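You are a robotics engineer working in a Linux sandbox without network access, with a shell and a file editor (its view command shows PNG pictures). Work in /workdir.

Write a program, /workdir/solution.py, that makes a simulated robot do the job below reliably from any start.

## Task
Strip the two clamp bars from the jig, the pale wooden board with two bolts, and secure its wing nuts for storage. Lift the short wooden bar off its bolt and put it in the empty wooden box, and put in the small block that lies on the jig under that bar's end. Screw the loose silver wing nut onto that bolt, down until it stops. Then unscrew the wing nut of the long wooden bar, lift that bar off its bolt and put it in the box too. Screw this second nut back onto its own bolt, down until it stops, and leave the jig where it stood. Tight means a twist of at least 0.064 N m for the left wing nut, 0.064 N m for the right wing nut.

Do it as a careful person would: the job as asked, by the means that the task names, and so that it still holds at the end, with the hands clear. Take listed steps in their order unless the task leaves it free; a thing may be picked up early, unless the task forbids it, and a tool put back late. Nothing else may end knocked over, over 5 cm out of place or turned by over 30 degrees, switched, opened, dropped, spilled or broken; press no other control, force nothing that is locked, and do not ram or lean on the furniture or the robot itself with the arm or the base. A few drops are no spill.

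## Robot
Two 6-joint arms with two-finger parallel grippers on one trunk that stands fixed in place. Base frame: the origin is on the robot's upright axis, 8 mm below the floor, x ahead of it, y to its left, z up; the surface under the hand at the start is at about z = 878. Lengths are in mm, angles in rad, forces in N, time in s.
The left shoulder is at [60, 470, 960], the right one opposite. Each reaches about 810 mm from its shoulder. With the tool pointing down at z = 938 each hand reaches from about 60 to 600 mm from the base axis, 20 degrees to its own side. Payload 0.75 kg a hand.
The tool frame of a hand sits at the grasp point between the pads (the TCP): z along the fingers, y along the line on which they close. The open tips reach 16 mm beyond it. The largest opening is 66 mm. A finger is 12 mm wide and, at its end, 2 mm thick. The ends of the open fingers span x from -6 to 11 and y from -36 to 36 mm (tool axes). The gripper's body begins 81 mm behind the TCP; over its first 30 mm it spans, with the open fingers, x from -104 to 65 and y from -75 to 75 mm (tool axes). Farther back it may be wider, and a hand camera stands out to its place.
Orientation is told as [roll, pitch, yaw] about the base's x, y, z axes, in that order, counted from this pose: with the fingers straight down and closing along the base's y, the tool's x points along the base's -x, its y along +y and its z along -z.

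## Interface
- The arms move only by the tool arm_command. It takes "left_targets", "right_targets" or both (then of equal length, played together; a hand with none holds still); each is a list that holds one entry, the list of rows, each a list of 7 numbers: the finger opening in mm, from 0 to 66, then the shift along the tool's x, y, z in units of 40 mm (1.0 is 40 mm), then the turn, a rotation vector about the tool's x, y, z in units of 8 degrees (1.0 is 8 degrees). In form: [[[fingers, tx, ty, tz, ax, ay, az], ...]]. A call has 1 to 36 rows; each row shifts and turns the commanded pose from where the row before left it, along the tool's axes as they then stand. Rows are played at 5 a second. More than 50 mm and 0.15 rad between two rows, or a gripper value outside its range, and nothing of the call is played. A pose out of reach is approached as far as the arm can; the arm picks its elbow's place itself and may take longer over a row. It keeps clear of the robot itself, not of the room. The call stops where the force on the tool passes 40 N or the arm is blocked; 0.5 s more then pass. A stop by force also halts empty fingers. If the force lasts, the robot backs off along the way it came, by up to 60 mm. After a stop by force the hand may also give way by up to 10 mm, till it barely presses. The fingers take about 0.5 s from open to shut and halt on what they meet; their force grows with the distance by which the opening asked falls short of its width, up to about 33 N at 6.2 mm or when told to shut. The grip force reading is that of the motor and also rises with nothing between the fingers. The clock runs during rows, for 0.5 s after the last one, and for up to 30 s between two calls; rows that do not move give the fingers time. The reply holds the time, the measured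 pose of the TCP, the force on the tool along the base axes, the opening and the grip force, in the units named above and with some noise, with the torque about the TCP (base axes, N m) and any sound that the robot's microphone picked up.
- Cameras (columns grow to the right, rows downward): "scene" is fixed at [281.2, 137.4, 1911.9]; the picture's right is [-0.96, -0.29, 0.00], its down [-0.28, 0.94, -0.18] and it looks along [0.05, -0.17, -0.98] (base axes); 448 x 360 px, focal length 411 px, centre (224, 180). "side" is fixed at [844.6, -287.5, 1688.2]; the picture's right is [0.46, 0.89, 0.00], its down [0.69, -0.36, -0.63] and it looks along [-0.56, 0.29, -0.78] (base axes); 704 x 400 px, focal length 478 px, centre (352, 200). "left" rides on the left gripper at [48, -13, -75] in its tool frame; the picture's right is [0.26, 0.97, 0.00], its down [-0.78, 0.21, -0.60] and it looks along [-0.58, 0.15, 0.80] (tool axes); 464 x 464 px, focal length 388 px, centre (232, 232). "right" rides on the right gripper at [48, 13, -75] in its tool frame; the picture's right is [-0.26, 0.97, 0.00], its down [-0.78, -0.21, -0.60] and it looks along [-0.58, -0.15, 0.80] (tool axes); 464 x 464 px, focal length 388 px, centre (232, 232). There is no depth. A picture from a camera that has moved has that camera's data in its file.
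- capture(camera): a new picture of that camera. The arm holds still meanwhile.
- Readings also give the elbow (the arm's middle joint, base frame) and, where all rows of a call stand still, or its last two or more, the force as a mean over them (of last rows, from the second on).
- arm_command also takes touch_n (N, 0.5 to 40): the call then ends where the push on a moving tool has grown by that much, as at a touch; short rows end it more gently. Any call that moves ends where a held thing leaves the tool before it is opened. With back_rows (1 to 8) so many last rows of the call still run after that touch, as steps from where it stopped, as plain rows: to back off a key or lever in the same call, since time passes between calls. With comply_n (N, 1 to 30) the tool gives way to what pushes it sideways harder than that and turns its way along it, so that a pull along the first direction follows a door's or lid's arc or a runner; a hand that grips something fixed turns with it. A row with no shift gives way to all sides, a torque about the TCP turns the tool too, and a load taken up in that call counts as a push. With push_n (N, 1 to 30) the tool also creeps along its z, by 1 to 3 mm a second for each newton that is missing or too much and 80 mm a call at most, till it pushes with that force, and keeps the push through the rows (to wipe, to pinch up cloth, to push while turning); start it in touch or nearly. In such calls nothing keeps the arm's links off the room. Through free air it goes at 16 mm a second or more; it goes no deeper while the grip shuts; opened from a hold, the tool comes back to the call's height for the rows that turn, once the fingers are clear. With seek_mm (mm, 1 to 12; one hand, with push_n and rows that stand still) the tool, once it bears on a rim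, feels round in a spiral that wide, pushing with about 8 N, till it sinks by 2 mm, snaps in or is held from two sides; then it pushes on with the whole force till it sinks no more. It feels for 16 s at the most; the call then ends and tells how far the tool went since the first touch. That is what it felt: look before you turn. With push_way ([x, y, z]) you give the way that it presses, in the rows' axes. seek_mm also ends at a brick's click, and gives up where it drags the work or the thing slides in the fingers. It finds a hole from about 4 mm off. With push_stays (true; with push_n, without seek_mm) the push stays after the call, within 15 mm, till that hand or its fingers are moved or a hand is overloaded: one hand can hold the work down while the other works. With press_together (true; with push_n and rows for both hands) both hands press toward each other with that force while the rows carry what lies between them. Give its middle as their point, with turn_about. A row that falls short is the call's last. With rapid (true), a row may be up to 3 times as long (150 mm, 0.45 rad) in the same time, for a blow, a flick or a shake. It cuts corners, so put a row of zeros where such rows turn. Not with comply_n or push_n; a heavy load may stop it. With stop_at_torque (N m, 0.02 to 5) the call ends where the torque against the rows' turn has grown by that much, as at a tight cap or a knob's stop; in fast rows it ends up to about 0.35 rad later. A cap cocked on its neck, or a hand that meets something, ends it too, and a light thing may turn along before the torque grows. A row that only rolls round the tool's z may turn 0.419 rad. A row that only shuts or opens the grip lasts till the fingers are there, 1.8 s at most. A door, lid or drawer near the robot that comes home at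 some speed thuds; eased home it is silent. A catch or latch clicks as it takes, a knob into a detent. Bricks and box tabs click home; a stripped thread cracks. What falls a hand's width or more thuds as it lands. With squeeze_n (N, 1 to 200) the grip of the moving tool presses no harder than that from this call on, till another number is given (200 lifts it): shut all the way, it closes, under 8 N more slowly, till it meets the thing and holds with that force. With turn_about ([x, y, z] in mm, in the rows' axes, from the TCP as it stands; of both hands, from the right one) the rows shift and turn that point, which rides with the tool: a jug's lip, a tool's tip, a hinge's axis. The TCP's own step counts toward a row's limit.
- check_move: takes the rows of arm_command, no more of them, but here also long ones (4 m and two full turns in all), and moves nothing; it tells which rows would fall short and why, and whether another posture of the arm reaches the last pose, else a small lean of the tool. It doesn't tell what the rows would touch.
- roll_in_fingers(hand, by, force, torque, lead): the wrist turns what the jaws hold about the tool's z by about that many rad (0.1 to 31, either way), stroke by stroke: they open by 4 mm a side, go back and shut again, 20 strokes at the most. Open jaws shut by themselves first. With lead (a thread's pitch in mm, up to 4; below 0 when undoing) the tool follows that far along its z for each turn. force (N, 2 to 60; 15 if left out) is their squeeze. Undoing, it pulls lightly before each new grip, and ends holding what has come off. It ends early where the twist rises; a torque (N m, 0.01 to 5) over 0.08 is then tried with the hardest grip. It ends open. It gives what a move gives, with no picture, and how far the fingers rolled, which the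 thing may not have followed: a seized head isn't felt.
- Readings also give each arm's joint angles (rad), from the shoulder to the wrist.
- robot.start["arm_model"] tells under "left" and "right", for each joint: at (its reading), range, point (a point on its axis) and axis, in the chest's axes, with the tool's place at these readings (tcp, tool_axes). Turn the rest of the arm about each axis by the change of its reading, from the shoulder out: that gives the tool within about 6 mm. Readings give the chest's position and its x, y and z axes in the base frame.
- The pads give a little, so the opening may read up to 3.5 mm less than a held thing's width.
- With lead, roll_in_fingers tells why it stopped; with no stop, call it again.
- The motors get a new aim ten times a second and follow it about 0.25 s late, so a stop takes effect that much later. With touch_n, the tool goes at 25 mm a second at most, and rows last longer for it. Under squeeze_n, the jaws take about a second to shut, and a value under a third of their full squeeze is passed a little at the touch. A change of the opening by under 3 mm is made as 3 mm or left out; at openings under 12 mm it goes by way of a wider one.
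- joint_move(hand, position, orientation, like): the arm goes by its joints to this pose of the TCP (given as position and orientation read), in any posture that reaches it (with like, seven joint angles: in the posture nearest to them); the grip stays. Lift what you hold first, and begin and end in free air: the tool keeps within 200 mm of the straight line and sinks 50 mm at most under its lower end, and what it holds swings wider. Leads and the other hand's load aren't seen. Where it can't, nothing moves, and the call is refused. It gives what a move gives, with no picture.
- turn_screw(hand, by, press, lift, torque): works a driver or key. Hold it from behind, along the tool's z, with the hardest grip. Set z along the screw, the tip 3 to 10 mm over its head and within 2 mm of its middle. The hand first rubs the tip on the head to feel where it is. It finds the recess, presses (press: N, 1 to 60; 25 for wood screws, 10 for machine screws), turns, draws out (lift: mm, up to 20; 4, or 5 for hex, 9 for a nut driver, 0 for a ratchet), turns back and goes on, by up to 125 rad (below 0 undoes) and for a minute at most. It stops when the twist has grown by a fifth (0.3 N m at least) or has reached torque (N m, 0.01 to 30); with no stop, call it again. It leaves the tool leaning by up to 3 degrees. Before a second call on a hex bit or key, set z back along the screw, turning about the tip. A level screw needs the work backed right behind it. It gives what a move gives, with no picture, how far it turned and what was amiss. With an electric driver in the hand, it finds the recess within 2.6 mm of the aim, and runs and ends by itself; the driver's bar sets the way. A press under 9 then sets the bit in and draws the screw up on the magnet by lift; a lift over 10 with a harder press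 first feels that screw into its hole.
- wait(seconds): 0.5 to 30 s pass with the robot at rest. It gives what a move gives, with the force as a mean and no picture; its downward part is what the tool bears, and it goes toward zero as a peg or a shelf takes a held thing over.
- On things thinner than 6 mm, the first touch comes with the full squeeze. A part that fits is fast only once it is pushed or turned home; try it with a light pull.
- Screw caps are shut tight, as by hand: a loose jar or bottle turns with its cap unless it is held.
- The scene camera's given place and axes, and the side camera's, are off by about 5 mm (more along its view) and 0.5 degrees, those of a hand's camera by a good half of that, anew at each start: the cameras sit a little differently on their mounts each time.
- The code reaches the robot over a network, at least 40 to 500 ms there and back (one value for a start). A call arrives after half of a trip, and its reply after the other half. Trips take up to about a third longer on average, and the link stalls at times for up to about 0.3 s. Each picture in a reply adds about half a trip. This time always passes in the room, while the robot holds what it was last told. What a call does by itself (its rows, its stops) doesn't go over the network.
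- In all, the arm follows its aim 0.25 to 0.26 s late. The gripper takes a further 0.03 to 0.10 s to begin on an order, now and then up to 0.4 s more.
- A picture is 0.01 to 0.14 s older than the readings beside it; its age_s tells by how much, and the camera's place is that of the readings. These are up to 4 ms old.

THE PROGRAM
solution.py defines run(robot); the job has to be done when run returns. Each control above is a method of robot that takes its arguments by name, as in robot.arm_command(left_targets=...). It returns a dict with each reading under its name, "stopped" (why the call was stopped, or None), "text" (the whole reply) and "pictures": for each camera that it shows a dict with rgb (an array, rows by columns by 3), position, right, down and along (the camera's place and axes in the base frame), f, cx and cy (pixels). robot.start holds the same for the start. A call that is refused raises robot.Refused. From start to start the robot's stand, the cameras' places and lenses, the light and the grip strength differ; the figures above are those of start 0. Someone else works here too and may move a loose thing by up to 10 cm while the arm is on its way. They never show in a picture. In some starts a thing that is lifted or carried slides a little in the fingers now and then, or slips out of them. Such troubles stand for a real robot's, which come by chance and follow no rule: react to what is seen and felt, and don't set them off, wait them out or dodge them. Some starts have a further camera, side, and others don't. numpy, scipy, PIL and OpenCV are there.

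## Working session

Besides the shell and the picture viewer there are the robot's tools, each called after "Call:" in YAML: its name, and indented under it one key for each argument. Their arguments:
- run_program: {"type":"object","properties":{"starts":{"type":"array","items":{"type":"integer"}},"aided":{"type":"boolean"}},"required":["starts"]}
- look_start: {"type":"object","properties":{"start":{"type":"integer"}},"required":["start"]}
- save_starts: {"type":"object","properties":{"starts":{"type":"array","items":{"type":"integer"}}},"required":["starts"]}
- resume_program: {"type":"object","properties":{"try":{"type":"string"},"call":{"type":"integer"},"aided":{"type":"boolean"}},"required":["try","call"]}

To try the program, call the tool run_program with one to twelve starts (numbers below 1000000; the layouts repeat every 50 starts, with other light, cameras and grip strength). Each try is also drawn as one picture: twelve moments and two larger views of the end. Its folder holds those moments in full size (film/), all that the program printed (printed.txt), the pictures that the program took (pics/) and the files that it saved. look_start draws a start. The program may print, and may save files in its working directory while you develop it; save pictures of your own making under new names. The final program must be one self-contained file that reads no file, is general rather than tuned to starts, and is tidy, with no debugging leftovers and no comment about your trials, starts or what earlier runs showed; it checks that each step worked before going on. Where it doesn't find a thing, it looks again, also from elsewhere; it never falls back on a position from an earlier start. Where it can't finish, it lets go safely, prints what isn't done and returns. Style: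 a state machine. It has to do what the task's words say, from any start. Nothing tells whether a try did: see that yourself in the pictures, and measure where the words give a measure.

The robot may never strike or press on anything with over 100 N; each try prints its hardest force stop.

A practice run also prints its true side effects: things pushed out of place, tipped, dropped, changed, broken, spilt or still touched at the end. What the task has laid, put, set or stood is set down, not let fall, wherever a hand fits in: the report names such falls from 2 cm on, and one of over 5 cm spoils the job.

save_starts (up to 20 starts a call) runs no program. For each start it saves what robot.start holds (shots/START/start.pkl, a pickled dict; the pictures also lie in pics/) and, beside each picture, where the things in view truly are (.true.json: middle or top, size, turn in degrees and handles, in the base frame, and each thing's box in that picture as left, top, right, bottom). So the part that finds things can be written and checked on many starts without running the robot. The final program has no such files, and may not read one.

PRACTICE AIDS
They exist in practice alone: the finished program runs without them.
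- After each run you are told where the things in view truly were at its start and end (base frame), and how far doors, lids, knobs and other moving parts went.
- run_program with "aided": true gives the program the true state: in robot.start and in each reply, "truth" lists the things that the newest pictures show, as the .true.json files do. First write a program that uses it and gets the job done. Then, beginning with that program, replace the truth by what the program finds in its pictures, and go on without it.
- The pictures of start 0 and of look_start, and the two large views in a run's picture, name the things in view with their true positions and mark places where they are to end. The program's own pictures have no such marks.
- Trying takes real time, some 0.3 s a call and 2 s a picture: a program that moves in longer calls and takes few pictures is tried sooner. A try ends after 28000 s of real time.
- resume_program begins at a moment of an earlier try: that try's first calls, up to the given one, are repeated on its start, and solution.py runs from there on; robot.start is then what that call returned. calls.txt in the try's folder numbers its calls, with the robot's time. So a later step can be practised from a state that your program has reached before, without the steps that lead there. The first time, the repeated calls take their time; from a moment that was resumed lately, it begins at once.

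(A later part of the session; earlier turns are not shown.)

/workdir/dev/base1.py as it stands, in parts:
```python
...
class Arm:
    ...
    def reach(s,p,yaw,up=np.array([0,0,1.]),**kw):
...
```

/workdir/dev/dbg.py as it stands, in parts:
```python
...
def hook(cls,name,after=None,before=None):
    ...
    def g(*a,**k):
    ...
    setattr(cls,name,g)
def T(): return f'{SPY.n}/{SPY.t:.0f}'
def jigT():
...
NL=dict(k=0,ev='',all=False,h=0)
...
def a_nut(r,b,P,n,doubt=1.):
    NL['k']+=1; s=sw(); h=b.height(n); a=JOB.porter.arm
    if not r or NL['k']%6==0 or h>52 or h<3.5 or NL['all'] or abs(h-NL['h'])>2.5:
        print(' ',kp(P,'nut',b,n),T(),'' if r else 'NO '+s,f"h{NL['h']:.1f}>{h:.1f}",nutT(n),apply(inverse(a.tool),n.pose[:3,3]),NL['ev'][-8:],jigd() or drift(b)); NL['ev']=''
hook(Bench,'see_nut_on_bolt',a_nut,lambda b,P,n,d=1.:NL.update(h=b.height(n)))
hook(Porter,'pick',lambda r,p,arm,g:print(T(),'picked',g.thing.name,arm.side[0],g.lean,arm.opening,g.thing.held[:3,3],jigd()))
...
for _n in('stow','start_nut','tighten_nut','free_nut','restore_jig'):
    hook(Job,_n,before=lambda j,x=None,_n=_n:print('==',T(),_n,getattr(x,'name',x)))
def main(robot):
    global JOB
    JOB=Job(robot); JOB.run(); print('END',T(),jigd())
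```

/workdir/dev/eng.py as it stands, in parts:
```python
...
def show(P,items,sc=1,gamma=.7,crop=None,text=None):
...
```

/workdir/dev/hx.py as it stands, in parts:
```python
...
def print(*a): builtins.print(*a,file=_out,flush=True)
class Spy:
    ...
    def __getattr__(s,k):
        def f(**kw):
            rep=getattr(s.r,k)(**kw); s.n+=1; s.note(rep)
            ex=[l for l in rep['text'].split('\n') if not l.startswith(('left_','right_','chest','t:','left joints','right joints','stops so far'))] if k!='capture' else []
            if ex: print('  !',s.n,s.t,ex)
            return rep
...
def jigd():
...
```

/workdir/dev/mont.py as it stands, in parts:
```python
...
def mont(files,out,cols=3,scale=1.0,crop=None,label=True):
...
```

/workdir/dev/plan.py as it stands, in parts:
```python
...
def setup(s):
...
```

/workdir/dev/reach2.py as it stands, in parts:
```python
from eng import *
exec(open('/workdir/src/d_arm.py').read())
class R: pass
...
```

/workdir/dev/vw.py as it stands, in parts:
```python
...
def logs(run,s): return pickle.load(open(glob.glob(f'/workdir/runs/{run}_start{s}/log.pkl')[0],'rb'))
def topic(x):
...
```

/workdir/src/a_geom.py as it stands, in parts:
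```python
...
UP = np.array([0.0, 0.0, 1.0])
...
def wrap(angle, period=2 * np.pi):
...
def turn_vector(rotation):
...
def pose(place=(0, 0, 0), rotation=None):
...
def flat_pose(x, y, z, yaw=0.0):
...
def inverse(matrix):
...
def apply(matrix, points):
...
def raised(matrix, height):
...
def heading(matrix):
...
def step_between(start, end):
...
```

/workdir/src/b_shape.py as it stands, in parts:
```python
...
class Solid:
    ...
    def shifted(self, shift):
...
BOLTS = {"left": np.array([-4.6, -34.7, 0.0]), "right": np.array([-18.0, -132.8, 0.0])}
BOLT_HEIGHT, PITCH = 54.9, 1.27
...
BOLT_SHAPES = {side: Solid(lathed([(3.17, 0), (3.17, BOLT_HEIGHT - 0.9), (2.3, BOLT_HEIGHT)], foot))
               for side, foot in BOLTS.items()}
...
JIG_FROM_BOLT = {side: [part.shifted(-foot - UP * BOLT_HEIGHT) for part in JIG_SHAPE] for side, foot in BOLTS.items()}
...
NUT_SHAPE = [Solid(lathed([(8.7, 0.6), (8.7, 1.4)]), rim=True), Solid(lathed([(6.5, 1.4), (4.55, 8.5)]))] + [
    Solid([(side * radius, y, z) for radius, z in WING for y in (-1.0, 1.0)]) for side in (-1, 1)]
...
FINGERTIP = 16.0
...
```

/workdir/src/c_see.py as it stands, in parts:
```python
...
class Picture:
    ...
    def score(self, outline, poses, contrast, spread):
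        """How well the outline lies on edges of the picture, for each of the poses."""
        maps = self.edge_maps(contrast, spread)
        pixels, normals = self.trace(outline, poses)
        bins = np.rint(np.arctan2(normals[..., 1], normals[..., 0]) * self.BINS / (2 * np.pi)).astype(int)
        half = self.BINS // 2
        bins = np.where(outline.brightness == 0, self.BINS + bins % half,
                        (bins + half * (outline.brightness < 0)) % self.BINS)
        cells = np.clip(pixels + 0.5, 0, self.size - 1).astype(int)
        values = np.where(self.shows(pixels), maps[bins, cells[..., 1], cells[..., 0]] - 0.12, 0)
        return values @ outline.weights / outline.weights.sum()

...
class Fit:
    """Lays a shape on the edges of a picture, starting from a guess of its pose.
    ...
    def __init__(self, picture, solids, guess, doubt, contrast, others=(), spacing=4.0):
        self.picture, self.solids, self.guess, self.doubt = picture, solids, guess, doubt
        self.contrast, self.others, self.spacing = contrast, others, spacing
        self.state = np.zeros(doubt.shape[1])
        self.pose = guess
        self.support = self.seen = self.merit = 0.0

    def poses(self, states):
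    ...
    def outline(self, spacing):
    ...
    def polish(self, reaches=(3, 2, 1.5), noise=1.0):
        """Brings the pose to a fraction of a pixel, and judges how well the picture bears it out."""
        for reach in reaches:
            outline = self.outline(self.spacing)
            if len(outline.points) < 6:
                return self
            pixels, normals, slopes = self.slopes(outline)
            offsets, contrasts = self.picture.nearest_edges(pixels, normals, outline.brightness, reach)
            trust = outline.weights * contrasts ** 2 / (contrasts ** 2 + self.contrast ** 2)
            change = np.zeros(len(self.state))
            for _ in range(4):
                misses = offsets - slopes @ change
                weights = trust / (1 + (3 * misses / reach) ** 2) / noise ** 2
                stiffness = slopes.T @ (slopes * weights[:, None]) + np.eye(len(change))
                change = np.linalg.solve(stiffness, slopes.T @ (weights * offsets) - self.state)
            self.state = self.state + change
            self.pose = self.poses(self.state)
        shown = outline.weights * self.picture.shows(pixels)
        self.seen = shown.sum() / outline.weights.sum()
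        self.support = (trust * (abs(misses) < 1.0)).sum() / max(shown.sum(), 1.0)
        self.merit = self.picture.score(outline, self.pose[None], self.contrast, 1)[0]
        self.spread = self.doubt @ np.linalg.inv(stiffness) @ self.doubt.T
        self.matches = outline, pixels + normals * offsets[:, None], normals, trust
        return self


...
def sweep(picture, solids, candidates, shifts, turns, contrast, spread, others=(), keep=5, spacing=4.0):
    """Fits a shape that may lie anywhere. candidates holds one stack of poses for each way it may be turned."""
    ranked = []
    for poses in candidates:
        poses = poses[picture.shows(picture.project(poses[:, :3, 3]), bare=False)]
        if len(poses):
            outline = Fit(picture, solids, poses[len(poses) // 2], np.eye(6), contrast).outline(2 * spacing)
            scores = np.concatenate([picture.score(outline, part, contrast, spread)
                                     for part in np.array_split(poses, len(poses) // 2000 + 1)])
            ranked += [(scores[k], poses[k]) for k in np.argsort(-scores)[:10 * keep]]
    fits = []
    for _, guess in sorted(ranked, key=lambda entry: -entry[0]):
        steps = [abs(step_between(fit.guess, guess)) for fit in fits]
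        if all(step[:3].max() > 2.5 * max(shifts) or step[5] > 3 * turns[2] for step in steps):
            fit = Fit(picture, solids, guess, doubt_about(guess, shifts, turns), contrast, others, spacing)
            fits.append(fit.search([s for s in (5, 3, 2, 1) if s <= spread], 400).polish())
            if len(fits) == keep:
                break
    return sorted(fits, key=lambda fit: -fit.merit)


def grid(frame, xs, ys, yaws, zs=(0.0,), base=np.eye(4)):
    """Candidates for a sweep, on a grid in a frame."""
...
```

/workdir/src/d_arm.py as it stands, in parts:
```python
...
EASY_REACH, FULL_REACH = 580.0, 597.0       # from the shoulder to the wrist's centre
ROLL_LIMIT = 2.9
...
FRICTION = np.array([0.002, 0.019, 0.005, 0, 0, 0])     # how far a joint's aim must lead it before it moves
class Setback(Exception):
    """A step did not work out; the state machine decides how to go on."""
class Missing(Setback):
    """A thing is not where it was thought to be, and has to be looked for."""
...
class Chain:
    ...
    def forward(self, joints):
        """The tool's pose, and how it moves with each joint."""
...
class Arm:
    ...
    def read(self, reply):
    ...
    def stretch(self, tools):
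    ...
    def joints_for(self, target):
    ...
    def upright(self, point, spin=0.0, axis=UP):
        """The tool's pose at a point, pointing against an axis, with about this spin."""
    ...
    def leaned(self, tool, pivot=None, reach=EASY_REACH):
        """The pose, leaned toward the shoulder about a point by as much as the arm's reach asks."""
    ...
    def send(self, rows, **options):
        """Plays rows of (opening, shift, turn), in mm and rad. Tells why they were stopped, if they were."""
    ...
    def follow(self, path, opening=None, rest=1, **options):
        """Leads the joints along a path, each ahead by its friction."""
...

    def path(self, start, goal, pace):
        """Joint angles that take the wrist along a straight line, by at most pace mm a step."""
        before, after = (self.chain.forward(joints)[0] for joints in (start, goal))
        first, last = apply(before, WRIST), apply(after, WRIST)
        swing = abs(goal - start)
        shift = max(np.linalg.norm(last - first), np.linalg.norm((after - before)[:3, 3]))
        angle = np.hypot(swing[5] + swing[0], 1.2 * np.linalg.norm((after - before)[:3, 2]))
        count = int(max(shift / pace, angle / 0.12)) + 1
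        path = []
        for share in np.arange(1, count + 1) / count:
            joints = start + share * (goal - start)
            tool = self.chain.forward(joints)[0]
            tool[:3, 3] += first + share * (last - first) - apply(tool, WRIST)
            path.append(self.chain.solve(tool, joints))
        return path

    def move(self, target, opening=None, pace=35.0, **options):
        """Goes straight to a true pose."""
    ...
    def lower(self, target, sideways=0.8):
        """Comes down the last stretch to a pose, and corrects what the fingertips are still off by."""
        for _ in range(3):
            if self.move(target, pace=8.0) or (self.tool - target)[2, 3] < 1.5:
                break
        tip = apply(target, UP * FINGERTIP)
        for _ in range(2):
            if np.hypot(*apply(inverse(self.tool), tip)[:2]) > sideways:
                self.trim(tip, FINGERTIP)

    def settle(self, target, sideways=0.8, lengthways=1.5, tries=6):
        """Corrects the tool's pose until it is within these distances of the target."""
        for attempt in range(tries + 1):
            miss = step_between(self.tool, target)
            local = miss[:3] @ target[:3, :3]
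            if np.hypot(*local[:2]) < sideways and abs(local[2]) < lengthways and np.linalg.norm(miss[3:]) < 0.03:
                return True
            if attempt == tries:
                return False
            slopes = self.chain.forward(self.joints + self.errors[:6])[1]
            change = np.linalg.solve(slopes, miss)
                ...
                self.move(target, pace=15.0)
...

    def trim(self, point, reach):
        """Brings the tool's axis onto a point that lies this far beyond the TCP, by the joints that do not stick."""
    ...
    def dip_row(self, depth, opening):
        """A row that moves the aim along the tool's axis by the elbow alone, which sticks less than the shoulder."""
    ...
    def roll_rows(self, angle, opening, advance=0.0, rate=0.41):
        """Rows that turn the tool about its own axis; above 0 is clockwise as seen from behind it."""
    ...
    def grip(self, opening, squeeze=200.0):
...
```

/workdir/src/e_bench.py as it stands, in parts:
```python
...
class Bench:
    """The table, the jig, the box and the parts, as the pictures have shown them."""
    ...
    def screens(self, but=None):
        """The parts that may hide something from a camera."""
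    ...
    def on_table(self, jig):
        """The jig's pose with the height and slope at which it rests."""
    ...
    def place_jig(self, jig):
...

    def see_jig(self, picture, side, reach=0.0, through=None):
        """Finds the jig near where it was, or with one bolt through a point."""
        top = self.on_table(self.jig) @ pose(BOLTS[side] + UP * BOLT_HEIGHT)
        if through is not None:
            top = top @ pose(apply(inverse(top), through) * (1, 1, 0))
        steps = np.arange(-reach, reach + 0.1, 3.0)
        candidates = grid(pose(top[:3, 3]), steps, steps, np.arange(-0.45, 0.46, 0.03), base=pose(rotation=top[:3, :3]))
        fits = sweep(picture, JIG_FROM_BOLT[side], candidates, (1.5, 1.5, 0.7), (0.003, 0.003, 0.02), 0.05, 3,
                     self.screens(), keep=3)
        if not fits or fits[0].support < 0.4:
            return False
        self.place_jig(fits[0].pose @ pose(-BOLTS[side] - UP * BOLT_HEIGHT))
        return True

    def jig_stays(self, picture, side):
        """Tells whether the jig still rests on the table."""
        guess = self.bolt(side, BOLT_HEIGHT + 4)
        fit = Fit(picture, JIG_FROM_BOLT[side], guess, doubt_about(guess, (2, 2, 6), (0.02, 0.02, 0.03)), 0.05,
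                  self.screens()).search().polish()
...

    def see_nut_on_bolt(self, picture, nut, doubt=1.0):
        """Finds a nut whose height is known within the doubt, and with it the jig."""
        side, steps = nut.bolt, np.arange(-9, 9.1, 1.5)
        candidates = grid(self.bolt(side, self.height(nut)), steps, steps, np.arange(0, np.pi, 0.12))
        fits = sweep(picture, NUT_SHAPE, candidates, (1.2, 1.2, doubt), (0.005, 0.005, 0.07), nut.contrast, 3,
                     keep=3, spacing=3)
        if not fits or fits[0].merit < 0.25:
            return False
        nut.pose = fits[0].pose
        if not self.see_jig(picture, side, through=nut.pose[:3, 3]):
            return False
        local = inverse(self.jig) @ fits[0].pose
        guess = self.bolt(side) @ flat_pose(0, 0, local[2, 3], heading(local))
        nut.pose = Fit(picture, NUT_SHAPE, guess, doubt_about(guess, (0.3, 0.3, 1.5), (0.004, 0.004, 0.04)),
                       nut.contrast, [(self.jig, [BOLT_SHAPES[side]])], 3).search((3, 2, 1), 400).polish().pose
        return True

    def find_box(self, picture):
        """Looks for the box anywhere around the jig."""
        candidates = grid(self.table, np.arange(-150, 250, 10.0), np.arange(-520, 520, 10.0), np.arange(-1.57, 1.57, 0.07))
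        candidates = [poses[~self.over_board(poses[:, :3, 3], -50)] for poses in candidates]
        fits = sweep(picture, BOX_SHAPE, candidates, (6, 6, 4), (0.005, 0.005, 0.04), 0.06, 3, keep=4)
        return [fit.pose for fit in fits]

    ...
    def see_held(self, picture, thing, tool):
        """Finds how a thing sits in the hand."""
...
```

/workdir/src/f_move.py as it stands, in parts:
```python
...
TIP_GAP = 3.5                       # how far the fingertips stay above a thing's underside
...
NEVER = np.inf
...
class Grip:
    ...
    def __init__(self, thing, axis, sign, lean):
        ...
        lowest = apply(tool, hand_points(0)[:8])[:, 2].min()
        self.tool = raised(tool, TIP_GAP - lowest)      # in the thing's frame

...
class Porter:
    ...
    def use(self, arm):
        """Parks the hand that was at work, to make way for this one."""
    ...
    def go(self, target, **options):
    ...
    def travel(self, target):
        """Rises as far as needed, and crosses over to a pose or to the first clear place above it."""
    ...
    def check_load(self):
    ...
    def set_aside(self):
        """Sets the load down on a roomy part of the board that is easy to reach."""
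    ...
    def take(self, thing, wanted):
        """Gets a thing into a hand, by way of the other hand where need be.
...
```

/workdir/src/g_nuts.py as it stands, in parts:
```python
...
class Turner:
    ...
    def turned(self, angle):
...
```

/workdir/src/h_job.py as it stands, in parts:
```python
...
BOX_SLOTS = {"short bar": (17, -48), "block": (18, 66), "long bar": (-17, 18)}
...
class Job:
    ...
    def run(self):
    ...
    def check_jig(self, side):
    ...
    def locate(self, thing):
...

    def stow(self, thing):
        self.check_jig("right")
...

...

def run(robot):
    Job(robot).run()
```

View /tmp/a.png

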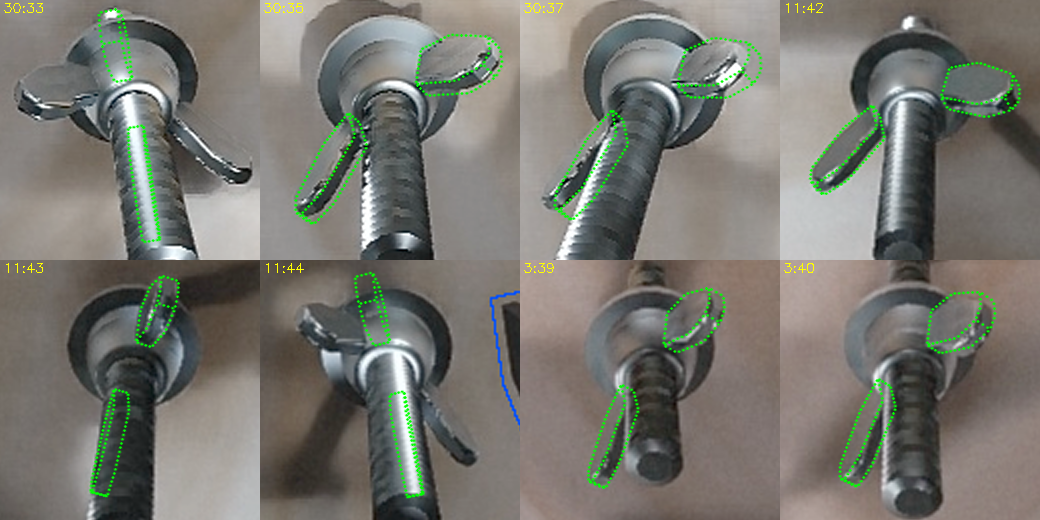

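```bash
cd /workdir; python - <<'E'
p='/workdir/src/e_bench.py'; s=open(p).read()
a=s.index('    def see_jig('); b=s.index('    def jig_stays(')
s=s[:a]+'''    def see_jig(self, picture, side, reach=0.0, through=None):
        """Finds the jig near where it was, or with one bolt through a point."""
        top = self.on_table(self.jig) @ pose(BOLTS[side] + UP * BOLT_HEIGHT)
        if through is not None:
            top = top @ pose(apply(inverse(top), through) * (1, 1, 0))
        steps, fits = np.arange(-reach, reach + 0.1, 3.0), []
        for swing, enough in (0.3, 0.6), (1.8, 0.42):
            candidates = grid(pose(top[:3, 3]), steps, steps, np.arange(-swing, swing + 0.01, 0.03),
                              base=pose(rotation=top[:3, :3]))
            fits += sweep(picture, JIG_FROM_BOLT[side], candidates, (1.5, 1.5, 0.7), (0.003, 0.003, 0.02), 0.05, 3,
                          self.screens(), keep=2 if swing < 1 else 5)
            best = max(fits, key=lambda fit: fit.merit, default=None)
            if best and best.support > enough:
                self.place_jig(best.pose @ pose(-BOLTS[side] - UP * BOLT_HEIGHT))
                return True
        return False

'''+s[b:]
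a=s.index('    def see_nut_on_bolt('); b=s.index('    def find_box(')
s=s[:a]+'''    def see_nut_on_bolt(self, picture, nut, doubt=1.0):
        """Finds a nut whose height is known within the doubt, and with it the jig."""
        side, height, steps = nut.bolt, self.height(nut), np.arange(-9, 9.1, 1.5)
        bolt = BOLT_SHAPES[side]
        candidates = grid(self.bolt(side, height), steps, steps, np.arange(0, np.pi, 0.15))
        fits = sweep(picture, NUT_SHAPE + [bolt.shifted(-BOLTS[side] - UP * height)], candidates, (1.2, 1.2, doubt),
                     (0.005, 0.005, 0.08), nut.contrast, 3, keep=2, spacing=3)
        if not fits or not self.see_jig(picture, side, through=fits[0].pose[:3, 3]):
            return False
        return self.see_nut_along(picture, nut, np.arange(-2 * doubt, 2 * doubt + 0.1, 1.0) + height)

    def see_nut_along(self, picture, nut, heights):
        """Finds how high a nut is on its bolt, and how it is turned."""
        candidates = grid(self.bolt(nut.bolt), [0], [0], np.arange(0, np.pi, 0.12), heights)
        fits = sweep(picture, NUT_SHAPE, candidates, (0.4, 0.4, 1.0), (0.004, 0.004, 0.07), nut.contrast, 2,
                     [(self.jig, [BOLT_SHAPES[nut.bolt]])], keep=4, spacing=3)
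        best = max(fits, key=lambda fit: fit.merit * fit.length, default=None)
        if best is None or best.merit < 0.25:
            return False
        nut.pose = best.pose
        return True

'''+s[b:]
open(p,'w').write(s)
p='/workdir/src/c_see.py'; s=open(p).read()
s=s.replace("        self.matches = outline, pixels + normals * offsets[:, None], normals, trust\n","        self.length = outline.weights.sum()\n")
s=s.replace("self.support = self.seen = self.merit = 0.0","self.support = self.seen = self.merit = self.length = 0.0")
s=s.replace("outline = Fit(picture, solids, poses[len(poses) // 2], np.eye(6), contrast).outline(2 * spacing)\n","outline = Fit(picture, solids, poses[len(poses) // 2], np.eye(6), contrast, others).outline(2 * spacing)\n")
s=s.replace("        return values @ outline.weights / outline.weights.sum()","        return values @ outline.weights / max(outline.weights.sum(), 1.0)")
open(p,'w').write(s)
E
cd dev; cat > t2.py <<'E'
from vw import *
for _f in ('d_arm','e_bench'): exec(open(f'/workdir/src/{_f}.py').read())
ims=[]
for r,s,ii in(('018',30,(33,35,37)),('017',11,(42,43,44)),('017',3,(39,40))):
    L=logs(r,s)
    for i in ii:
        x=L[i]; b=Bench(); b.jig=x['items'][0][0]; b.table=flat_pose(0,0,L[0]['items'][0][0][2,3]-16.8); n=b.nuts['right']; n.bolt='right'; n.pose=x['items'][1][0]
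        P=topic(x); t0=time.time(); y=heading(b.jig); ok=b.see_nut_on_bolt(P,n); print(s,i,ok,round(time.time()-t0,2),np.degrees(heading(b.jig)-y).round(),b.height(n).round(1))
        N=n.pose; ims.append(show(P,[(N,NUT_SHAPE[2:])],2,crop=(apply(N,(0,0,12)),50),text=f'{s}:{i}'))
mont(ims,'/tmp/a.png',4,.8)
E
python t2.py
```

```text
30 33 True 3.9 43.0 17.3
30 35 True 3.6 43.0 17.0
30 37 False 3.62 0.0 11.0
11 42 True 1.25 -0.0 18.2
11 43 True 1.27 0.0 14.2
11 44 True 3.61 -38.0 12.6
3 39 True 1.19 -0.0 26.5
3 40 True 3.27 -51.0 24.2
```

View /tmp/a.png

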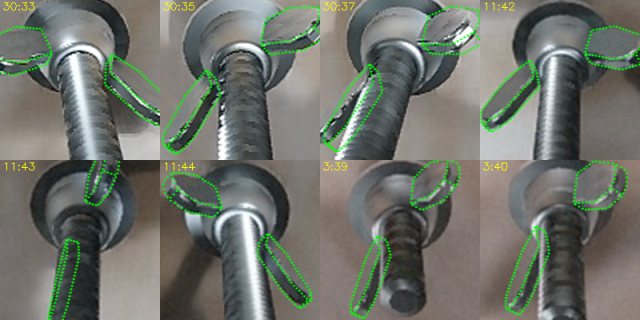

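```bash
cd /workdir; cat > src/g_nuts.py <<'E'

# ---------------------------------------------------------------- turning the nuts

SPIN = 2.75                 # how far the tool is turned each way at the most
WOUND = ROLL_LIMIT - np.pi / 2      # the spin near which a stroke begins
CLEAR_OF_WINGS = 50.0       # the opening for turning back
DEEP, SHALLOW = 10.0, 20.0  # how far beyond the TCP a gripped nut's underside may lie
THREAD_TOP, THREAD_END = 54.0, 12.0     # the heights between which a nut runs
PRESS, HARD_PRESS = 4.0, 8.0    # how far the aim is put below a gripped nut, to keep the jig from turning
TIGHT = 0.12                # N m


def bolt_stretch(arm, jig, side):
    """How far an arm must stretch to turn a nut at the top of a bolt."""
    return arm.stretch(arm.upright(apply(jig, BOLTS[side] + UP * (THREAD_TOP + SHALLOW)), axis=jig[:3, 2]))


def work_place(bench, arms, side):
    """The arm that works a bolt, and where the jig must stand for it: at home, unless that is out of reach."""
    plans = [(np.hypot(x, y) + 15 * bool(x or y) + 4 * max(bolt_stretch(arm, jig, side) - FULL_REACH + 2, 0), arm, jig)
             for x in np.arange(0, -43, -7.0) for y in np.arange(-20, 71, 10.0) for arm in arms
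             for jig in [pose(bench.table[:3, :2] @ (x, y)) @ bench.home]]
    return min(plans, key=lambda plan: plan[0] + bolt_stretch(plan[1], plan[2], side) / 100)[1:]


class Turner:
    """Works one nut along one bolt, holding it by the tips of its wings."""

    def __init__(self, porter, side):
        self.porter, self.bench, self.side = porter, porter.bench, side
        self.nut = self.bench.nuts[side]
        self.arm, self.jig_place = work_place(self.bench, porter.arms, side)

    @property
    def height(self):
        return self.bench.height(self.nut)

    def station(self, height, spin, offset=np.zeros(3)):
        """The tool's pose along the bolt, with the point at this offset from the TCP at a height on its axis."""
        seat = self.bench.bolt(self.side, height)
        tool = self.arm.upright(seat[:3, 3], spin, seat[:3, 2]) @ pose(-offset)
        return self.arm.leaned(tool, apply(tool, UP * 12), FULL_REACH)

    def look(self, doubt=1.0):
        for _ in range(2):
            if self.bench.see_nut_on_bolt(self.arm.look(), self.nut, doubt):
                return
            doubt = max(doubt, 3.0)
        raise Missing(self.nut, f"the {self.nut.name} is not where it should be on its bolt")

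    def approach(self):
        """Brings the open fingers down round the bolt, to just above the nut."""
        self.porter.use(self.arm)
        if np.linalg.norm(self.arm.tool[:3, 3] - self.nut.middle) > 25:
            self.porter.travel(self.station(BOLT_HEIGHT + 35, 0.0))
            self.arm.grip(CLEAR_OF_WINGS)
            self.porter.go(self.station(self.height + 42, 0.0), pace=15.0)
        self.look(2.0)

    def centre(self, depth, least=DEEP, most=SHALLOW + 1):
        """Brings the tool's axis onto the nut's, and the nut to a depth in the hand unless it is within limits."""
        arm = self.arm
        base = apply(inverse(arm.tool), self.nut.pose[:3, 3])
        slant = np.linalg.norm((arm.tool - self.station(self.height + base[2], arm.spin))[:3, 2])
        if not least < base[2] < most or np.hypot(*base[:2]) > 6 or slant > 0.03:
            above = self.station(self.height + depth + 9, arm.spin)
            arm.move(above, CLEAR_OF_WINGS, pace=15.0)
            arm.settle(above, 2.5, 5.0, 2)
            arm.lower(self.station(self.height + depth, arm.spin))
        elif np.hypot(*apply(inverse(arm.tool), self.nut.middle)[:2]) > 2.0:
            arm.trim(self.nut.middle, base[2] - 8)

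    def grasp(self, way):
        """Turns the open fingers back to the wings' tips, and shuts them. Tells whether they hold the tips."""
        arm = self.arm
        tips = arm.spin + heading(inverse(arm.tool) @ self.nut.pose) + np.pi / 2
        angle = wrap(tips + way * WOUND, np.pi) - way * WOUND - arm.spin
        if abs(angle) > 0.08:
            arm.send(arm.roll_rows(angle, CLEAR_OF_WINGS))
        arm.grip(0)
        if arm.opening < 22:
            arm.grip(CLEAR_OF_WINGS)
            return False
        return True

    def stroke(self, way, press=PRESS, rate=0.41, most=np.pi):
        """Turns the nut by up to half a turn: down for way 1, up for way -1.

        Tells how far it went and why it was cut short, if it was.
        """
        arm = self.arm
        if not self.grasp(way):
            return 0.0, "missed"
        before, lead = arm.spin, PITCH / (2 * np.pi)
        angle = way * min(most, np.pi if way * before < SPIN - np.pi else np.pi / 2 - way * before)
        arm.send([arm.dip_row(press, 0)])
        stopped = arm.send(arm.roll_rows(angle, 0, angle * lead, rate), **({"stop_at_torque": TIGHT} if way > 0 else {}))
        angle = arm.spin - before
        self.nut.pose = self.nut.pose @ flat_pose(0, 0, -angle * lead, -angle)
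        arm.send([arm.dip_row(0 if stopped else -press, CLEAR_OF_WINGS)]
                 + (arm.roll_rows(-way * np.pi, CLEAR_OF_WINGS) if way * arm.spin > np.pi - ROLL_LIMIT else []))
        return abs(angle), stopped

    def run_to(self, goal):
        """Spins the nut along the free part of the thread."""
        way, heights = np.sign(self.height - goal), [self.height]
        while way * (self.height - goal) > 0:
            self.centre(16 - 2 * way)
            for _ in range(2 if way * (self.height - goal) > PITCH else 1):
                if self.stroke(way)[1]:
                    break
            self.look()
            heights.append(self.height)
            if len(heights) > 8 and way * (heights[-9] - self.height) < 2 * PITCH:
                raise Setback(f"the {self.nut.name} does not follow the thread")

    def tighten(self):
        """Turns the nut until it stops, and once more to be sure of that."""
        stops = 0
        for _ in range(16):
            self.centre(15)
            angle, stopped = self.stroke(1, HARD_PRESS, 0.09, 1.6)
            stops = stops * (angle < 0.6) + 1 if "torque" in (stopped or "") else 0
            self.look()
            if stops == 2:
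                return
        raise Setback(f"the {self.nut.name} does not come to a stop")

    def loosen(self):
        """Breaks the nut free while pressing the jig down."""
        self.centre(17)
        self.stroke(-1, HARD_PRESS, 0.1, 0.7)
        self.look()

    def take_off(self):
        """Turns the nut out of the last of the thread, and lifts it away."""
        arm, bench, nut = self.arm, self.bench, self.nut
        for _ in range(8):
            self.centre(SHALLOW + 1, SHALLOW - 2, SHALLOW + 4)
            if self.grasp(-1):
                held = inverse(arm.tool) @ nut.pose
                arm.send(arm.roll_rows(-SPIN - arm.spin, 0))
                down = arm.tool
                arm.move(arm.leaned(pose(bench.jig[:3, 2] * 14) @ down, reach=FULL_REACH), pace=5.0)
                nut.pose, nut.held = arm.tool @ held, held
                if bench.jig_stays(arm.look(), self.side):
                    self.porter.load, nut.bolt = nut, None
                    self.porter.check_load()
                    return
                arm.lower(down, 2.0)
                nut.pose, nut.held = arm.tool @ held, None
                arm.send([[CLEAR_OF_WINGS] + [0] * 6] + arm.roll_rows(np.pi, CLEAR_OF_WINGS))
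            self.look()
        raise Setback(f"the {nut.name} does not come off")

    def put_on(self):
        """Fetches the loose nut, sets it on the bolt and starts it on the thread."""
        arm, bench, nut, porter = self.arm, self.bench, self.nut, self.porter
        porter.take(nut, lambda hand, grip: 0.0 if hand is arm and grip.lean == 0 else NEVER)
        porter.travel(self.station(THREAD_TOP + 20, -SPIN, nut.held[:3, 3]))
        above = self.station(THREAD_TOP + 15, -SPIN, nut.held[:3, 3])
        arm.move(above, pace=10.0)
        arm.settle(above, 2.0, 4.0, 3)
        porter.check_load()
        picture = arm.look()
        if not bench.see_held(picture, nut, arm.tool) or np.hypot(*nut.held[:2, 2]) > 0.1 or abs(nut.held[0, 3]) > 3:
            raise Setback(f"the {nut.name} sits askew in the hand")
        if not bench.see_jig(picture, self.side, 9.0):
            raise Setback(f"the {self.side} bolt is not where it should be")
        arm.lower(self.station(THREAD_TOP + 5, -SPIN, nut.held[:3, 3]), 0.5)
        porter.check_load()
        arm.lower(self.station(THREAD_TOP - 1, -SPIN, nut.held[:3, 3]), 5.0)
        arm.send([arm.dip_row(2, 0)] + arm.roll_rows(SPIN - arm.spin, 0, 1.2, 0.3))
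        nut.bolt, nut.pose = self.side, bench.bolt(self.side, THREAD_TOP - 1)
        porter.load = nut.held = None
        arm.send([arm.dip_row(-2, CLEAR_OF_WINGS)] + arm.roll_rows(-np.pi, CLEAR_OF_WINGS))
        self.look()
E
python - <<'E'
p='/workdir/src/d_arm.py'; s=open(p).read()
s=s.replace('''                break
        tip = apply(target, UP * FINGERTIP)''','''                break
        self.ease()
        tip = apply(target, UP * FINGERTIP)''')
s=s.replace('''    def settle(self''','''    def ease(self):
        """Takes back most of the lead that the shoulder's aim has, so that the hand does not creep on."""
        change = np.zeros(6)
        change[1] = -0.6 * self.slack[1] * FRICTION[1]
        step = inverse(self.chain.forward(self.joints)[0]) @ self.chain.forward(self.joints + change)[0]
        self.send([[self.asked_opening, *step[:3, 3], *turn_vector(step[:3, :3])]])
        self.slack[1] *= 0.4

    def settle(self''')
open(p,'w').write(s)
p='/workdir/src/f_move.py'; s=open(p).read()
s=s.replace("self.tool = raised(tool, TIP_GAP - lowest)","self.tool = raised(tool, TIP_GAP + thing.is_nut - lowest)")
s+='''
    def slide_jig(self, goal):
        """Pinches the bolt that is near the jig's middle, and slides the jig to a pose."""
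        bench, pinch = self.bench, BOLTS["left"] + UP * (BOLT_HEIGHT - 9)
        arm = min(self.arms, key=lambda arm: np.linalg.norm(apply(goal, pinch) - arm.shoulder))
        self.use(arm)
        hold = max((inverse(jig) @ arm.leaned(arm.upright(point) @ pose((-3, 0, -FINGERTIP)), point, EASY_REACH - 5)
                    for jig in (bench.jig, goal) for point in [apply(jig, pinch)]), key=lambda tool: tool[2, 2])
        self.travel(raised(bench.jig @ hold, 30))
        arm.grip(40)
        if not bench.see_jig(arm.look(), "left", 9.0):
            raise Setback("the left bolt is not where it should be")
        arm.settle(raised(bench.jig @ hold, 12), 2.0, 4.0, 3)
        arm.lower(bench.jig @ hold)
        arm.grip(0)
        if arm.opening > 2:
            target = goal @ inverse(bench.jig) @ arm.tool
            arm.follow(arm.path(arm.joints, arm.joints_for(target), 4.0, 0.02))
            arm.settle(target, 1.5, 5.0, 2)
        arm.grip(40)
'''
open(p,'w').write(s)
p='/workdir/src/d_arm.py'; s=open(p).read()
s=s.replace('def path(self, start, goal, pace):','def path(self, start, goal, pace, rate=0.12):').replace('angle / 0.12','angle / rate').replace('by at most pace mm a step','by at most pace mm and rate rad a step')
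open(p,'w').write(s)
p='/workdir/src/h_job.py'; s=open(p).read()
a=s.index('    def stow(self, thing):'); b=s.index('def run(robot):')
s=s[:a]+'''    def bring_jig(self, goal, side, shift=15.0, angle=0.12):
        """Sees to it that the jig stands at a pose, within this shift and angle."""
        for _ in range(5):
            self.check_jig(side)
            miss = step_between(self.bench.bolt(side), goal @ pose(BOLTS[side]))
            if np.hypot(*miss[:2]) < shift and abs(miss[5]) < angle:
                return
            self.porter.slide_jig(goal)
        raise Setback("the jig does not stay where it is slid")

    def set_up(self, side):
        """Has the jig stand where a hand can work this bolt."""
        turner = Turner(self.porter, side)
        far = bolt_stretch(turner.arm, self.bench.jig, side) > FULL_REACH + 8
        self.bring_jig(turner.jig_place, side, 6.0 if far else 20.0)
        return turner

    def stow(self, thing):
        self.set_up(thing.home_bolt or "right")
        self.locate(thing)
        self.porter.stow(thing, BOX_SLOTS[thing.name])

    def start_nut(self, side):
        turner = self.set_up(side)
        self.locate(turner.nut)
        turner.put_on()
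        turner.run_to(THREAD_TOP - 4)

    def tighten_nut(self, side):
        turner = Turner(self.porter, side)
        turner.approach()
        turner.run_to(THREAD_END + 2.5)
        turner.tighten()

    def free_nut(self, side):
        turner = self.set_up(side)
        turner.approach()
        turner.loosen()
        turner.run_to(THREAD_TOP - 1)
        turner.take_off()
        self.porter.set_aside()

    def restore_jig(self):
        self.bring_jig(self.bench.home, "left", 4.0, 0.025)


'''+s[b:]
open(p,'w').write(s)
p='/workdir/dev/dbg.py'; s=open(p).read()
s=s.replace("def T(): return f'{SPY.n}/{SPY.t:.0f}'","T0=time.time()\ndef T(): return f'{SPY.n}/{SPY.t:.0f}'")
s=s.replace("print('==',T(),_n,getattr(x,'name',x))","print('==',T(),f'real {time.time()-T0:.0f} cpu {time.process_time():.0f}',_n,getattr(x,'name',x))")
s=s.replace("h>52 or h<3.5","h>52.5 or h<13.5").replace("NL['k']%6==0","NL['k']%8==0").replace("abs(h-NL['h'])>2.5:","abs(h-NL['h'])>2.5 or abs(heading(b.jig)-NL['y'])>.05:").replace("NL.update(h=b.height(n))","NL.update(h=b.height(n),y=heading(b.jig))")
s=s.replace("def main(robot):","""hook(Porter,'slide_jig',lambda r,p,g:print(T(),'slid to',step_between(p.bench.home,g)[[0,1,5]],jigd()))
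def a_stroke(r,t,way,press=PRESS,*a):
    if r[1] or press>PRESS: print('   stroke',T(),f'{r[0]:.2f}',(r[1] or '')[-28:],'tw',NL.get('tw'))
hook(Turner,'stroke',a_stroke)
def a_send(r,a,rows,**k):
    if rows[-1][0]==0: NL['tw']=(NL.get('tw',[])+[f'{a.twist:.2f}/{a.force[2]:.0f}/{a.opening}'])[-3:]
hook(Arm,'send',a_send)
def main(robot):""")
open(p,'w').write(s)
p='/workdir/dev/hx.py'; s=open(p).read()
s=s.replace("if ex: print(","if ex and 'torque grew' not in ex[0]: print(")
open(p,'w').write(s)
E
cat > dev/x8.py <<'E'
TRIES=2
def tighten_exp(self):
    stops=0; y0=heading(self.bench.jig)
    for _ in range(16):
        self.centre(15); angle,stopped=self.stroke(1,HARD_PRESS,.09,1.6 if self.height>13.3 else .8); self.look()
        stops+='torque' in (stopped or '')
        if stops==3 or abs(heading(self.bench.jig)-y0)>.25: break
Turner.tighten=tighten_exp
E
./mkx.sh dev/dbg.py dev/x8.py; cd dev; python - <<'E'
from plan import *
exec(open('/workdir/src/g_nuts.py').read())
for s in range(50):
    b,A=setup(s); o=[]
    for k in('right','left'):
        a,j=work_place(b,A,k); d=(inverse(b.table)@j)[:2,3]; o.append((a.side[0],d.round().tolist(),round(bolt_stretch(a,j,k))))
    if max(x[2] for x in o)>592 or any(any(x[1]) for x in o): print(s,o)
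E
```

```text
0 [('l', [-0.0, 10.0], 595), ('l', [0.0, 0.0], 543)]
2 [('l', [0.0, 10.0], 594), ('l', [0.0, 0.0], 535)]
4 [('l', [0.0, 0.0], 593), ('l', [0.0, 0.0], 526)]
6 [('l', [0.0, 0.0], 597), ('l', [0.0, 0.0], 528)]
9 [('l', [0.0, 0.0], 595), ('l', [0.0, 0.0], 528)]
14 [('l', [-14.0, 20.0], 594), ('l', [0.0, 0.0], 558)]
15 [('r', [-42.0, -20.0], 600), ('l', [-42.0, 70.0], 593)]
20 [('l', [0.0, 0.0], 599), ('l', [0.0, 0.0], 556)]
23 [('r', [-28.0, -20.0], 595), ('l', [-21.0, 20.0], 593)]
35 [('r', [0.0, 0.0], 601), ('l', [-21.0, 10.0], 595)]
```

Call:
run_program:
  starts: [11,3,30,0,35,15]
  aided: true

```text
start 11: the program ran to its end; ended at 945 s after 539 calls; force stops 0; side effects: hold down was dragged, not carried; picture: runs/019_start11/film.png
truly, at the start (base frame, mm): short hold-down bar middle [366.0, -13.0, 897.0], turned -29.0 degrees; kit box top [411.0, -208.0, 868.0], turned -88.0 degrees; heel block middle [381.0, -39.0, 886.0], turned -58.0 degrees; small parts jig middle [378.0, 121.0, 898.0], turned -88.0 degrees; long hold-down bar middle [371.0, 89.0, 885.0], turned -34.0 degrees; left wing nut middle [373.0, 86.0, 914.0], turned -88.0 degrees; right wing nut middle [278.0, -112.0, 871.0], turned -88.0 degrees; kit box middle [411.0, -208.0, 893.0], turned -88.0 degrees; pine offcut middle [558.0, -274.0, 870.0], turned -123.0 degrees; pine offcut middle [565.0, -318.0, 870.0], turned -7.0 degrees; pine offcut middle [558.0, -364.0, 870.0], turned -132.0 degrees
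truly, at the end (base frame, mm): short hold-down bar middle [412.0, -283.0, 874.0], turned 0.0 degrees; kit box top [408.0, -236.0, 868.0], turned -91.0 degrees; heel block middle [425.0, -176.0, 875.0], turned 179.0 degrees; small parts jig middle [397.0, 110.0, 898.0], turned -133.0 degrees; long hold-down bar middle [369.0, 92.0, 885.0], turned -80.0 degrees; kit box middle [408.0, -236.0, 893.0], turned -91.0 degrees; left wing nut middle [369.0, 89.0, 914.0], turned -133.0 degrees; pine offcut middle [558.0, -364.0, 870.0], turned -132.0 degrees; pine offcut middle [565.0, -318.0, 870.0], turned -7.0 degrees; pine offcut middle [558.0, -274.0, 870.0], turned -123.0 degrees; right wing nut middle [293.0, 26.0, 899.0], turned -53.0 degrees; sanding block middle [572.0, -543.0, 878.0], turned -80.0 degrees

start 3: the program ran to its end; ended at 1311 s after 747 calls; force stops 0; side effects: hold down was dragged, not carried; picture: runs/019_start3/film.png
truly, at the start (base frame, mm): short hold-down bar middle [323.0, 41.0, 897.0], turned -31.0 degrees; kit box top [361.0, -155.0, 868.0], turned -90.0 degrees; heel block middle [337.0, 15.0, 886.0], turned -60.0 degrees; small parts jig middle [339.0, 175.0, 897.0], turned -90.0 degrees; long hold-down bar middle [331.0, 143.0, 885.0], turned -36.0 degrees; left wing nut middle [333.0, 140.0, 913.0], turned -90.0 degrees; kit box middle [361.0, -155.0, 893.0], turned -90.0 degrees; right wing nut middle [231.0, -55.0, 871.0], turned -90.0 degrees; pine offcut middle [505.0, -226.0, 870.0], turned -125.0 degrees; pine offcut middle [511.0, -271.0, 870.0], turned -9.0 degrees; pine offcut middle [502.0, -316.0, 870.0], turned -133.0 degrees
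truly, at the end (base frame, mm): short hold-down bar middle [367.0, -210.0, 874.0], turned 179.0 degrees; kit box top [360.0, -165.0, 868.0], turned -92.0 degrees; heel block middle [368.0, -97.0, 875.0], turned -91.0 degrees; small parts jig middle [354.0, 167.0, 897.0], turned -118.0 degrees; long hold-down bar middle [332.0, 142.0, 885.0], turned -66.0 degrees; left wing nut middle [332.0, 139.0, 913.0], turned -118.0 degrees; kit box middle [360.0, -165.0, 893.0], turned -92.0 degrees; pine offcut middle [502.0, -316.0, 870.0], turned -133.0 degrees; pine offcut middle [511.0, -271.0, 870.0], turned -9.0 degrees; sanding block middle [510.0, -496.0, 878.0], turned -82.0 degrees; pine offcut middle [505.0, -226.0, 870.0], turned -125.0 degrees; right wing nut middle [275.0, 59.0, 898.0], turned -1.0 degrees

start 30: the program ran to its end; ended at 1134 s after 689 calls; force stops 0; side effects: none; picture: runs/019_start30/film.png
truly, at the start (base frame, mm): short hold-down bar middle [387.0, 101.0, 904.0], turned -25.0 degrees; kit box top [448.0, -90.0, 875.0], turned -84.0 degrees; heel block middle [404.0, 77.0, 894.0], turned -53.0 degrees; small parts jig middle [388.0, 236.0, 905.0], turned -84.0 degrees; long hold-down bar middle [384.0, 203.0, 892.0], turned -30.0 degrees; left wing nut middle [386.0, 201.0, 921.0], turned -84.0 degrees; right wing nut middle [307.0, -5.0, 878.0], turned -84.0 degrees; kit box middle [448.0, -90.0, 900.0], turned -84.0 degrees; pine offcut middle [599.0, -143.0, 878.0], turned -119.0 degrees; pine offcut middle [610.0, -187.0, 878.0], turned -2.0 degrees; pine offcut middle [606.0, -233.0, 878.0], turned -127.0 degrees
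truly, at the end (base frame, mm): short hold-down bar middle [461.0, -137.0, 881.0], turned -174.0 degrees; kit box top [448.0, -93.0, 875.0], turned -84.0 degrees; heel block middle [451.0, -34.0, 883.0], turned -84.0 degrees; small parts jig middle [399.0, 234.0, 905.0], turned -103.0 degrees; long hold-down bar middle [383.0, 204.0, 892.0], turned -50.0 degrees; left wing nut middle [385.0, 201.0, 921.0], turned -103.0 degrees; right wing nut middle [350.0, 108.0, 905.0], turned -163.0 degrees; kit box middle [448.0, -93.0, 900.0], turned -84.0 degrees; pine offcut middle [606.0, -233.0, 878.0], turned -127.0 degrees; sanding block middle [635.0, -411.0, 885.0], turned -76.0 degrees; pine offcut middle [610.0, -187.0, 878.0], turned -2.0 degrees; pine offcut middle [599.0, -143.0, 878.0], turned -119.0 degrees

start 0: the program ran to its end; ended at 724 s after 430 calls; force stops 0; side effects: hold down was dragged, not carried; picture: runs/019_start0/film.png
truly, at the start (base frame, mm): short hold-down bar middle [405.0, 2.0, 912.0], turned -34.0 degrees; kit box top [435.0, -195.0, 883.0], turned -93.0 degrees; heel block middle [418.0, -24.0, 901.0], turned -62.0 degrees; small parts jig middle [427.0, 135.0, 912.0], turned -93.0 degrees; long hold-down bar middle [418.0, 104.0, 900.0], turned -39.0 degrees; right wing nut middle [310.0, -90.0, 886.0], turned -93.0 degrees; left wing nut middle [420.0, 101.0, 928.0], turned -93.0 degrees; kit box middle [435.0, -195.0, 908.0], turned -93.0 degrees; pine offcut middle [574.0, -270.0, 888.0], turned -128.0 degrees; pine offcut middle [580.0, -317.0, 885.0], turned -11.0 degrees
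truly, at the end (base frame, mm): short hold-down bar middle [439.0, -247.0, 889.0], turned 177.0 degrees; kit box top [435.0, -200.0, 883.0], turned -93.0 degrees; heel block middle [456.0, -143.0, 890.0], turned 176.0 degrees; small parts jig middle [456.0, 138.0, 912.0], turned -116.0 degrees; long hold-down bar middle [435.0, 112.0, 900.0], turned -64.0 degrees; kit box middle [435.0, -200.0, 908.0], turned -93.0 degrees; left wing nut middle [436.0, 109.0, 928.0], turned -115.0 degrees; pine offcut middle [569.0, -362.0, 885.0], turned -136.0 degrees; pine offcut middle [580.0, -317.0, 885.0], turned -11.0 degrees; pine offcut middle [574.0, -270.0, 888.0], turned -128.0 degrees; right wing nut middle [381.0, 26.0, 927.0], turned 52.0 degrees; sanding block middle [570.0, -542.0, 893.0], turned -85.0 degrees

start 35: the program ran to its end; ended at 669 s after 385 calls; force stops 3, the hardest at 40 N; side effects: jig was pushed out of place; hold down was dragged, not carried; picture: runs/019_start35/film.png
truly, at the start (base frame, mm): short hold-down bar middle [460.0, -51.0, 907.0], turned -38.0 degrees; kit box top [476.0, -250.0, 878.0], turned -97.0 degrees; heel block middle [471.0, -78.0, 896.0], turned -66.0 degrees; small parts jig middle [491.0, 80.0, 907.0], turned -97.0 degrees; long hold-down bar middle [480.0, 49.0, 895.0], turned -43.0 degrees; right wing nut middle [358.0, -136.0, 881.0], turned -97.0 degrees; left wing nut middle [481.0, 47.0, 923.0], turned -97.0 degrees; kit box middle [476.0, -250.0, 903.0], turned -97.0 degrees
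truly, at the end (base frame, mm): short hold-down bar middle [476.0, -327.0, 884.0], turned -7.0 degrees; kit box top [471.0, -280.0, 878.0], turned -96.0 degrees; heel block middle [494.0, -220.0, 885.0], turned 173.0 degrees; small parts jig middle [533.0, 32.0, 907.0], turned -137.0 degrees; long hold-down bar middle [505.0, 15.0, 895.0], turned -83.0 degrees; kit box middle [471.0, -280.0, 903.0], turned -96.0 degrees; right wing nut middle [423.0, -45.0, 917.0], turned -74.0 degrees; pine offcut middle [598.0, -425.0, 880.0], turned -140.0 degrees; pine offcut middle [612.0, -382.0, 880.0], turned -15.0 degrees; pine offcut middle [611.0, -336.0, 880.0], turned -132.0 degrees

start 15: the program ran to its end; ended at 238 s after 134 calls; force stops 0; side effects: hold down was dragged, not carried; hold down was dragged, not carried; picture: runs/019_start15/film.png
truly, at the start (base frame, mm): short hold-down bar middle [532.0, -61.0, 910.0], turned -32.0 degrees; kit box top [570.0, -258.0, 880.0], turned -90.0 degrees; heel block middle [546.0, -87.0, 899.0], turned -60.0 degrees; small parts jig middle [549.0, 72.0, 910.0], turned -90.0 degrees; long hold-down bar middle [541.0, 40.0, 897.0], turned -37.0 degrees; right wing nut middle [440.0, -157.0, 884.0], turned -90.0 degrees; left wing nut middle [543.0, 38.0, 926.0], turned -90.0 degrees; kit box middle [570.0, -258.0, 905.0], turned -90.0 degrees
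truly, at the end (base frame, mm): short hold-down bar middle [458.0, -76.0, 910.0], turned -47.0 degrees; kit box top [568.0, -269.0, 880.0], turned -90.0 degrees; heel block middle [465.0, -105.0, 899.0], turned -75.0 degrees; small parts jig middle [511.0, 48.0, 910.0], turned -106.0 degrees; long hold-down bar middle [494.0, 20.0, 897.0], turned -52.0 degrees; right wing nut middle [440.0, -157.0, 884.0], turned -90.0 degrees; kit box middle [568.0, -269.0, 905.0], turned -90.0 degrees
```

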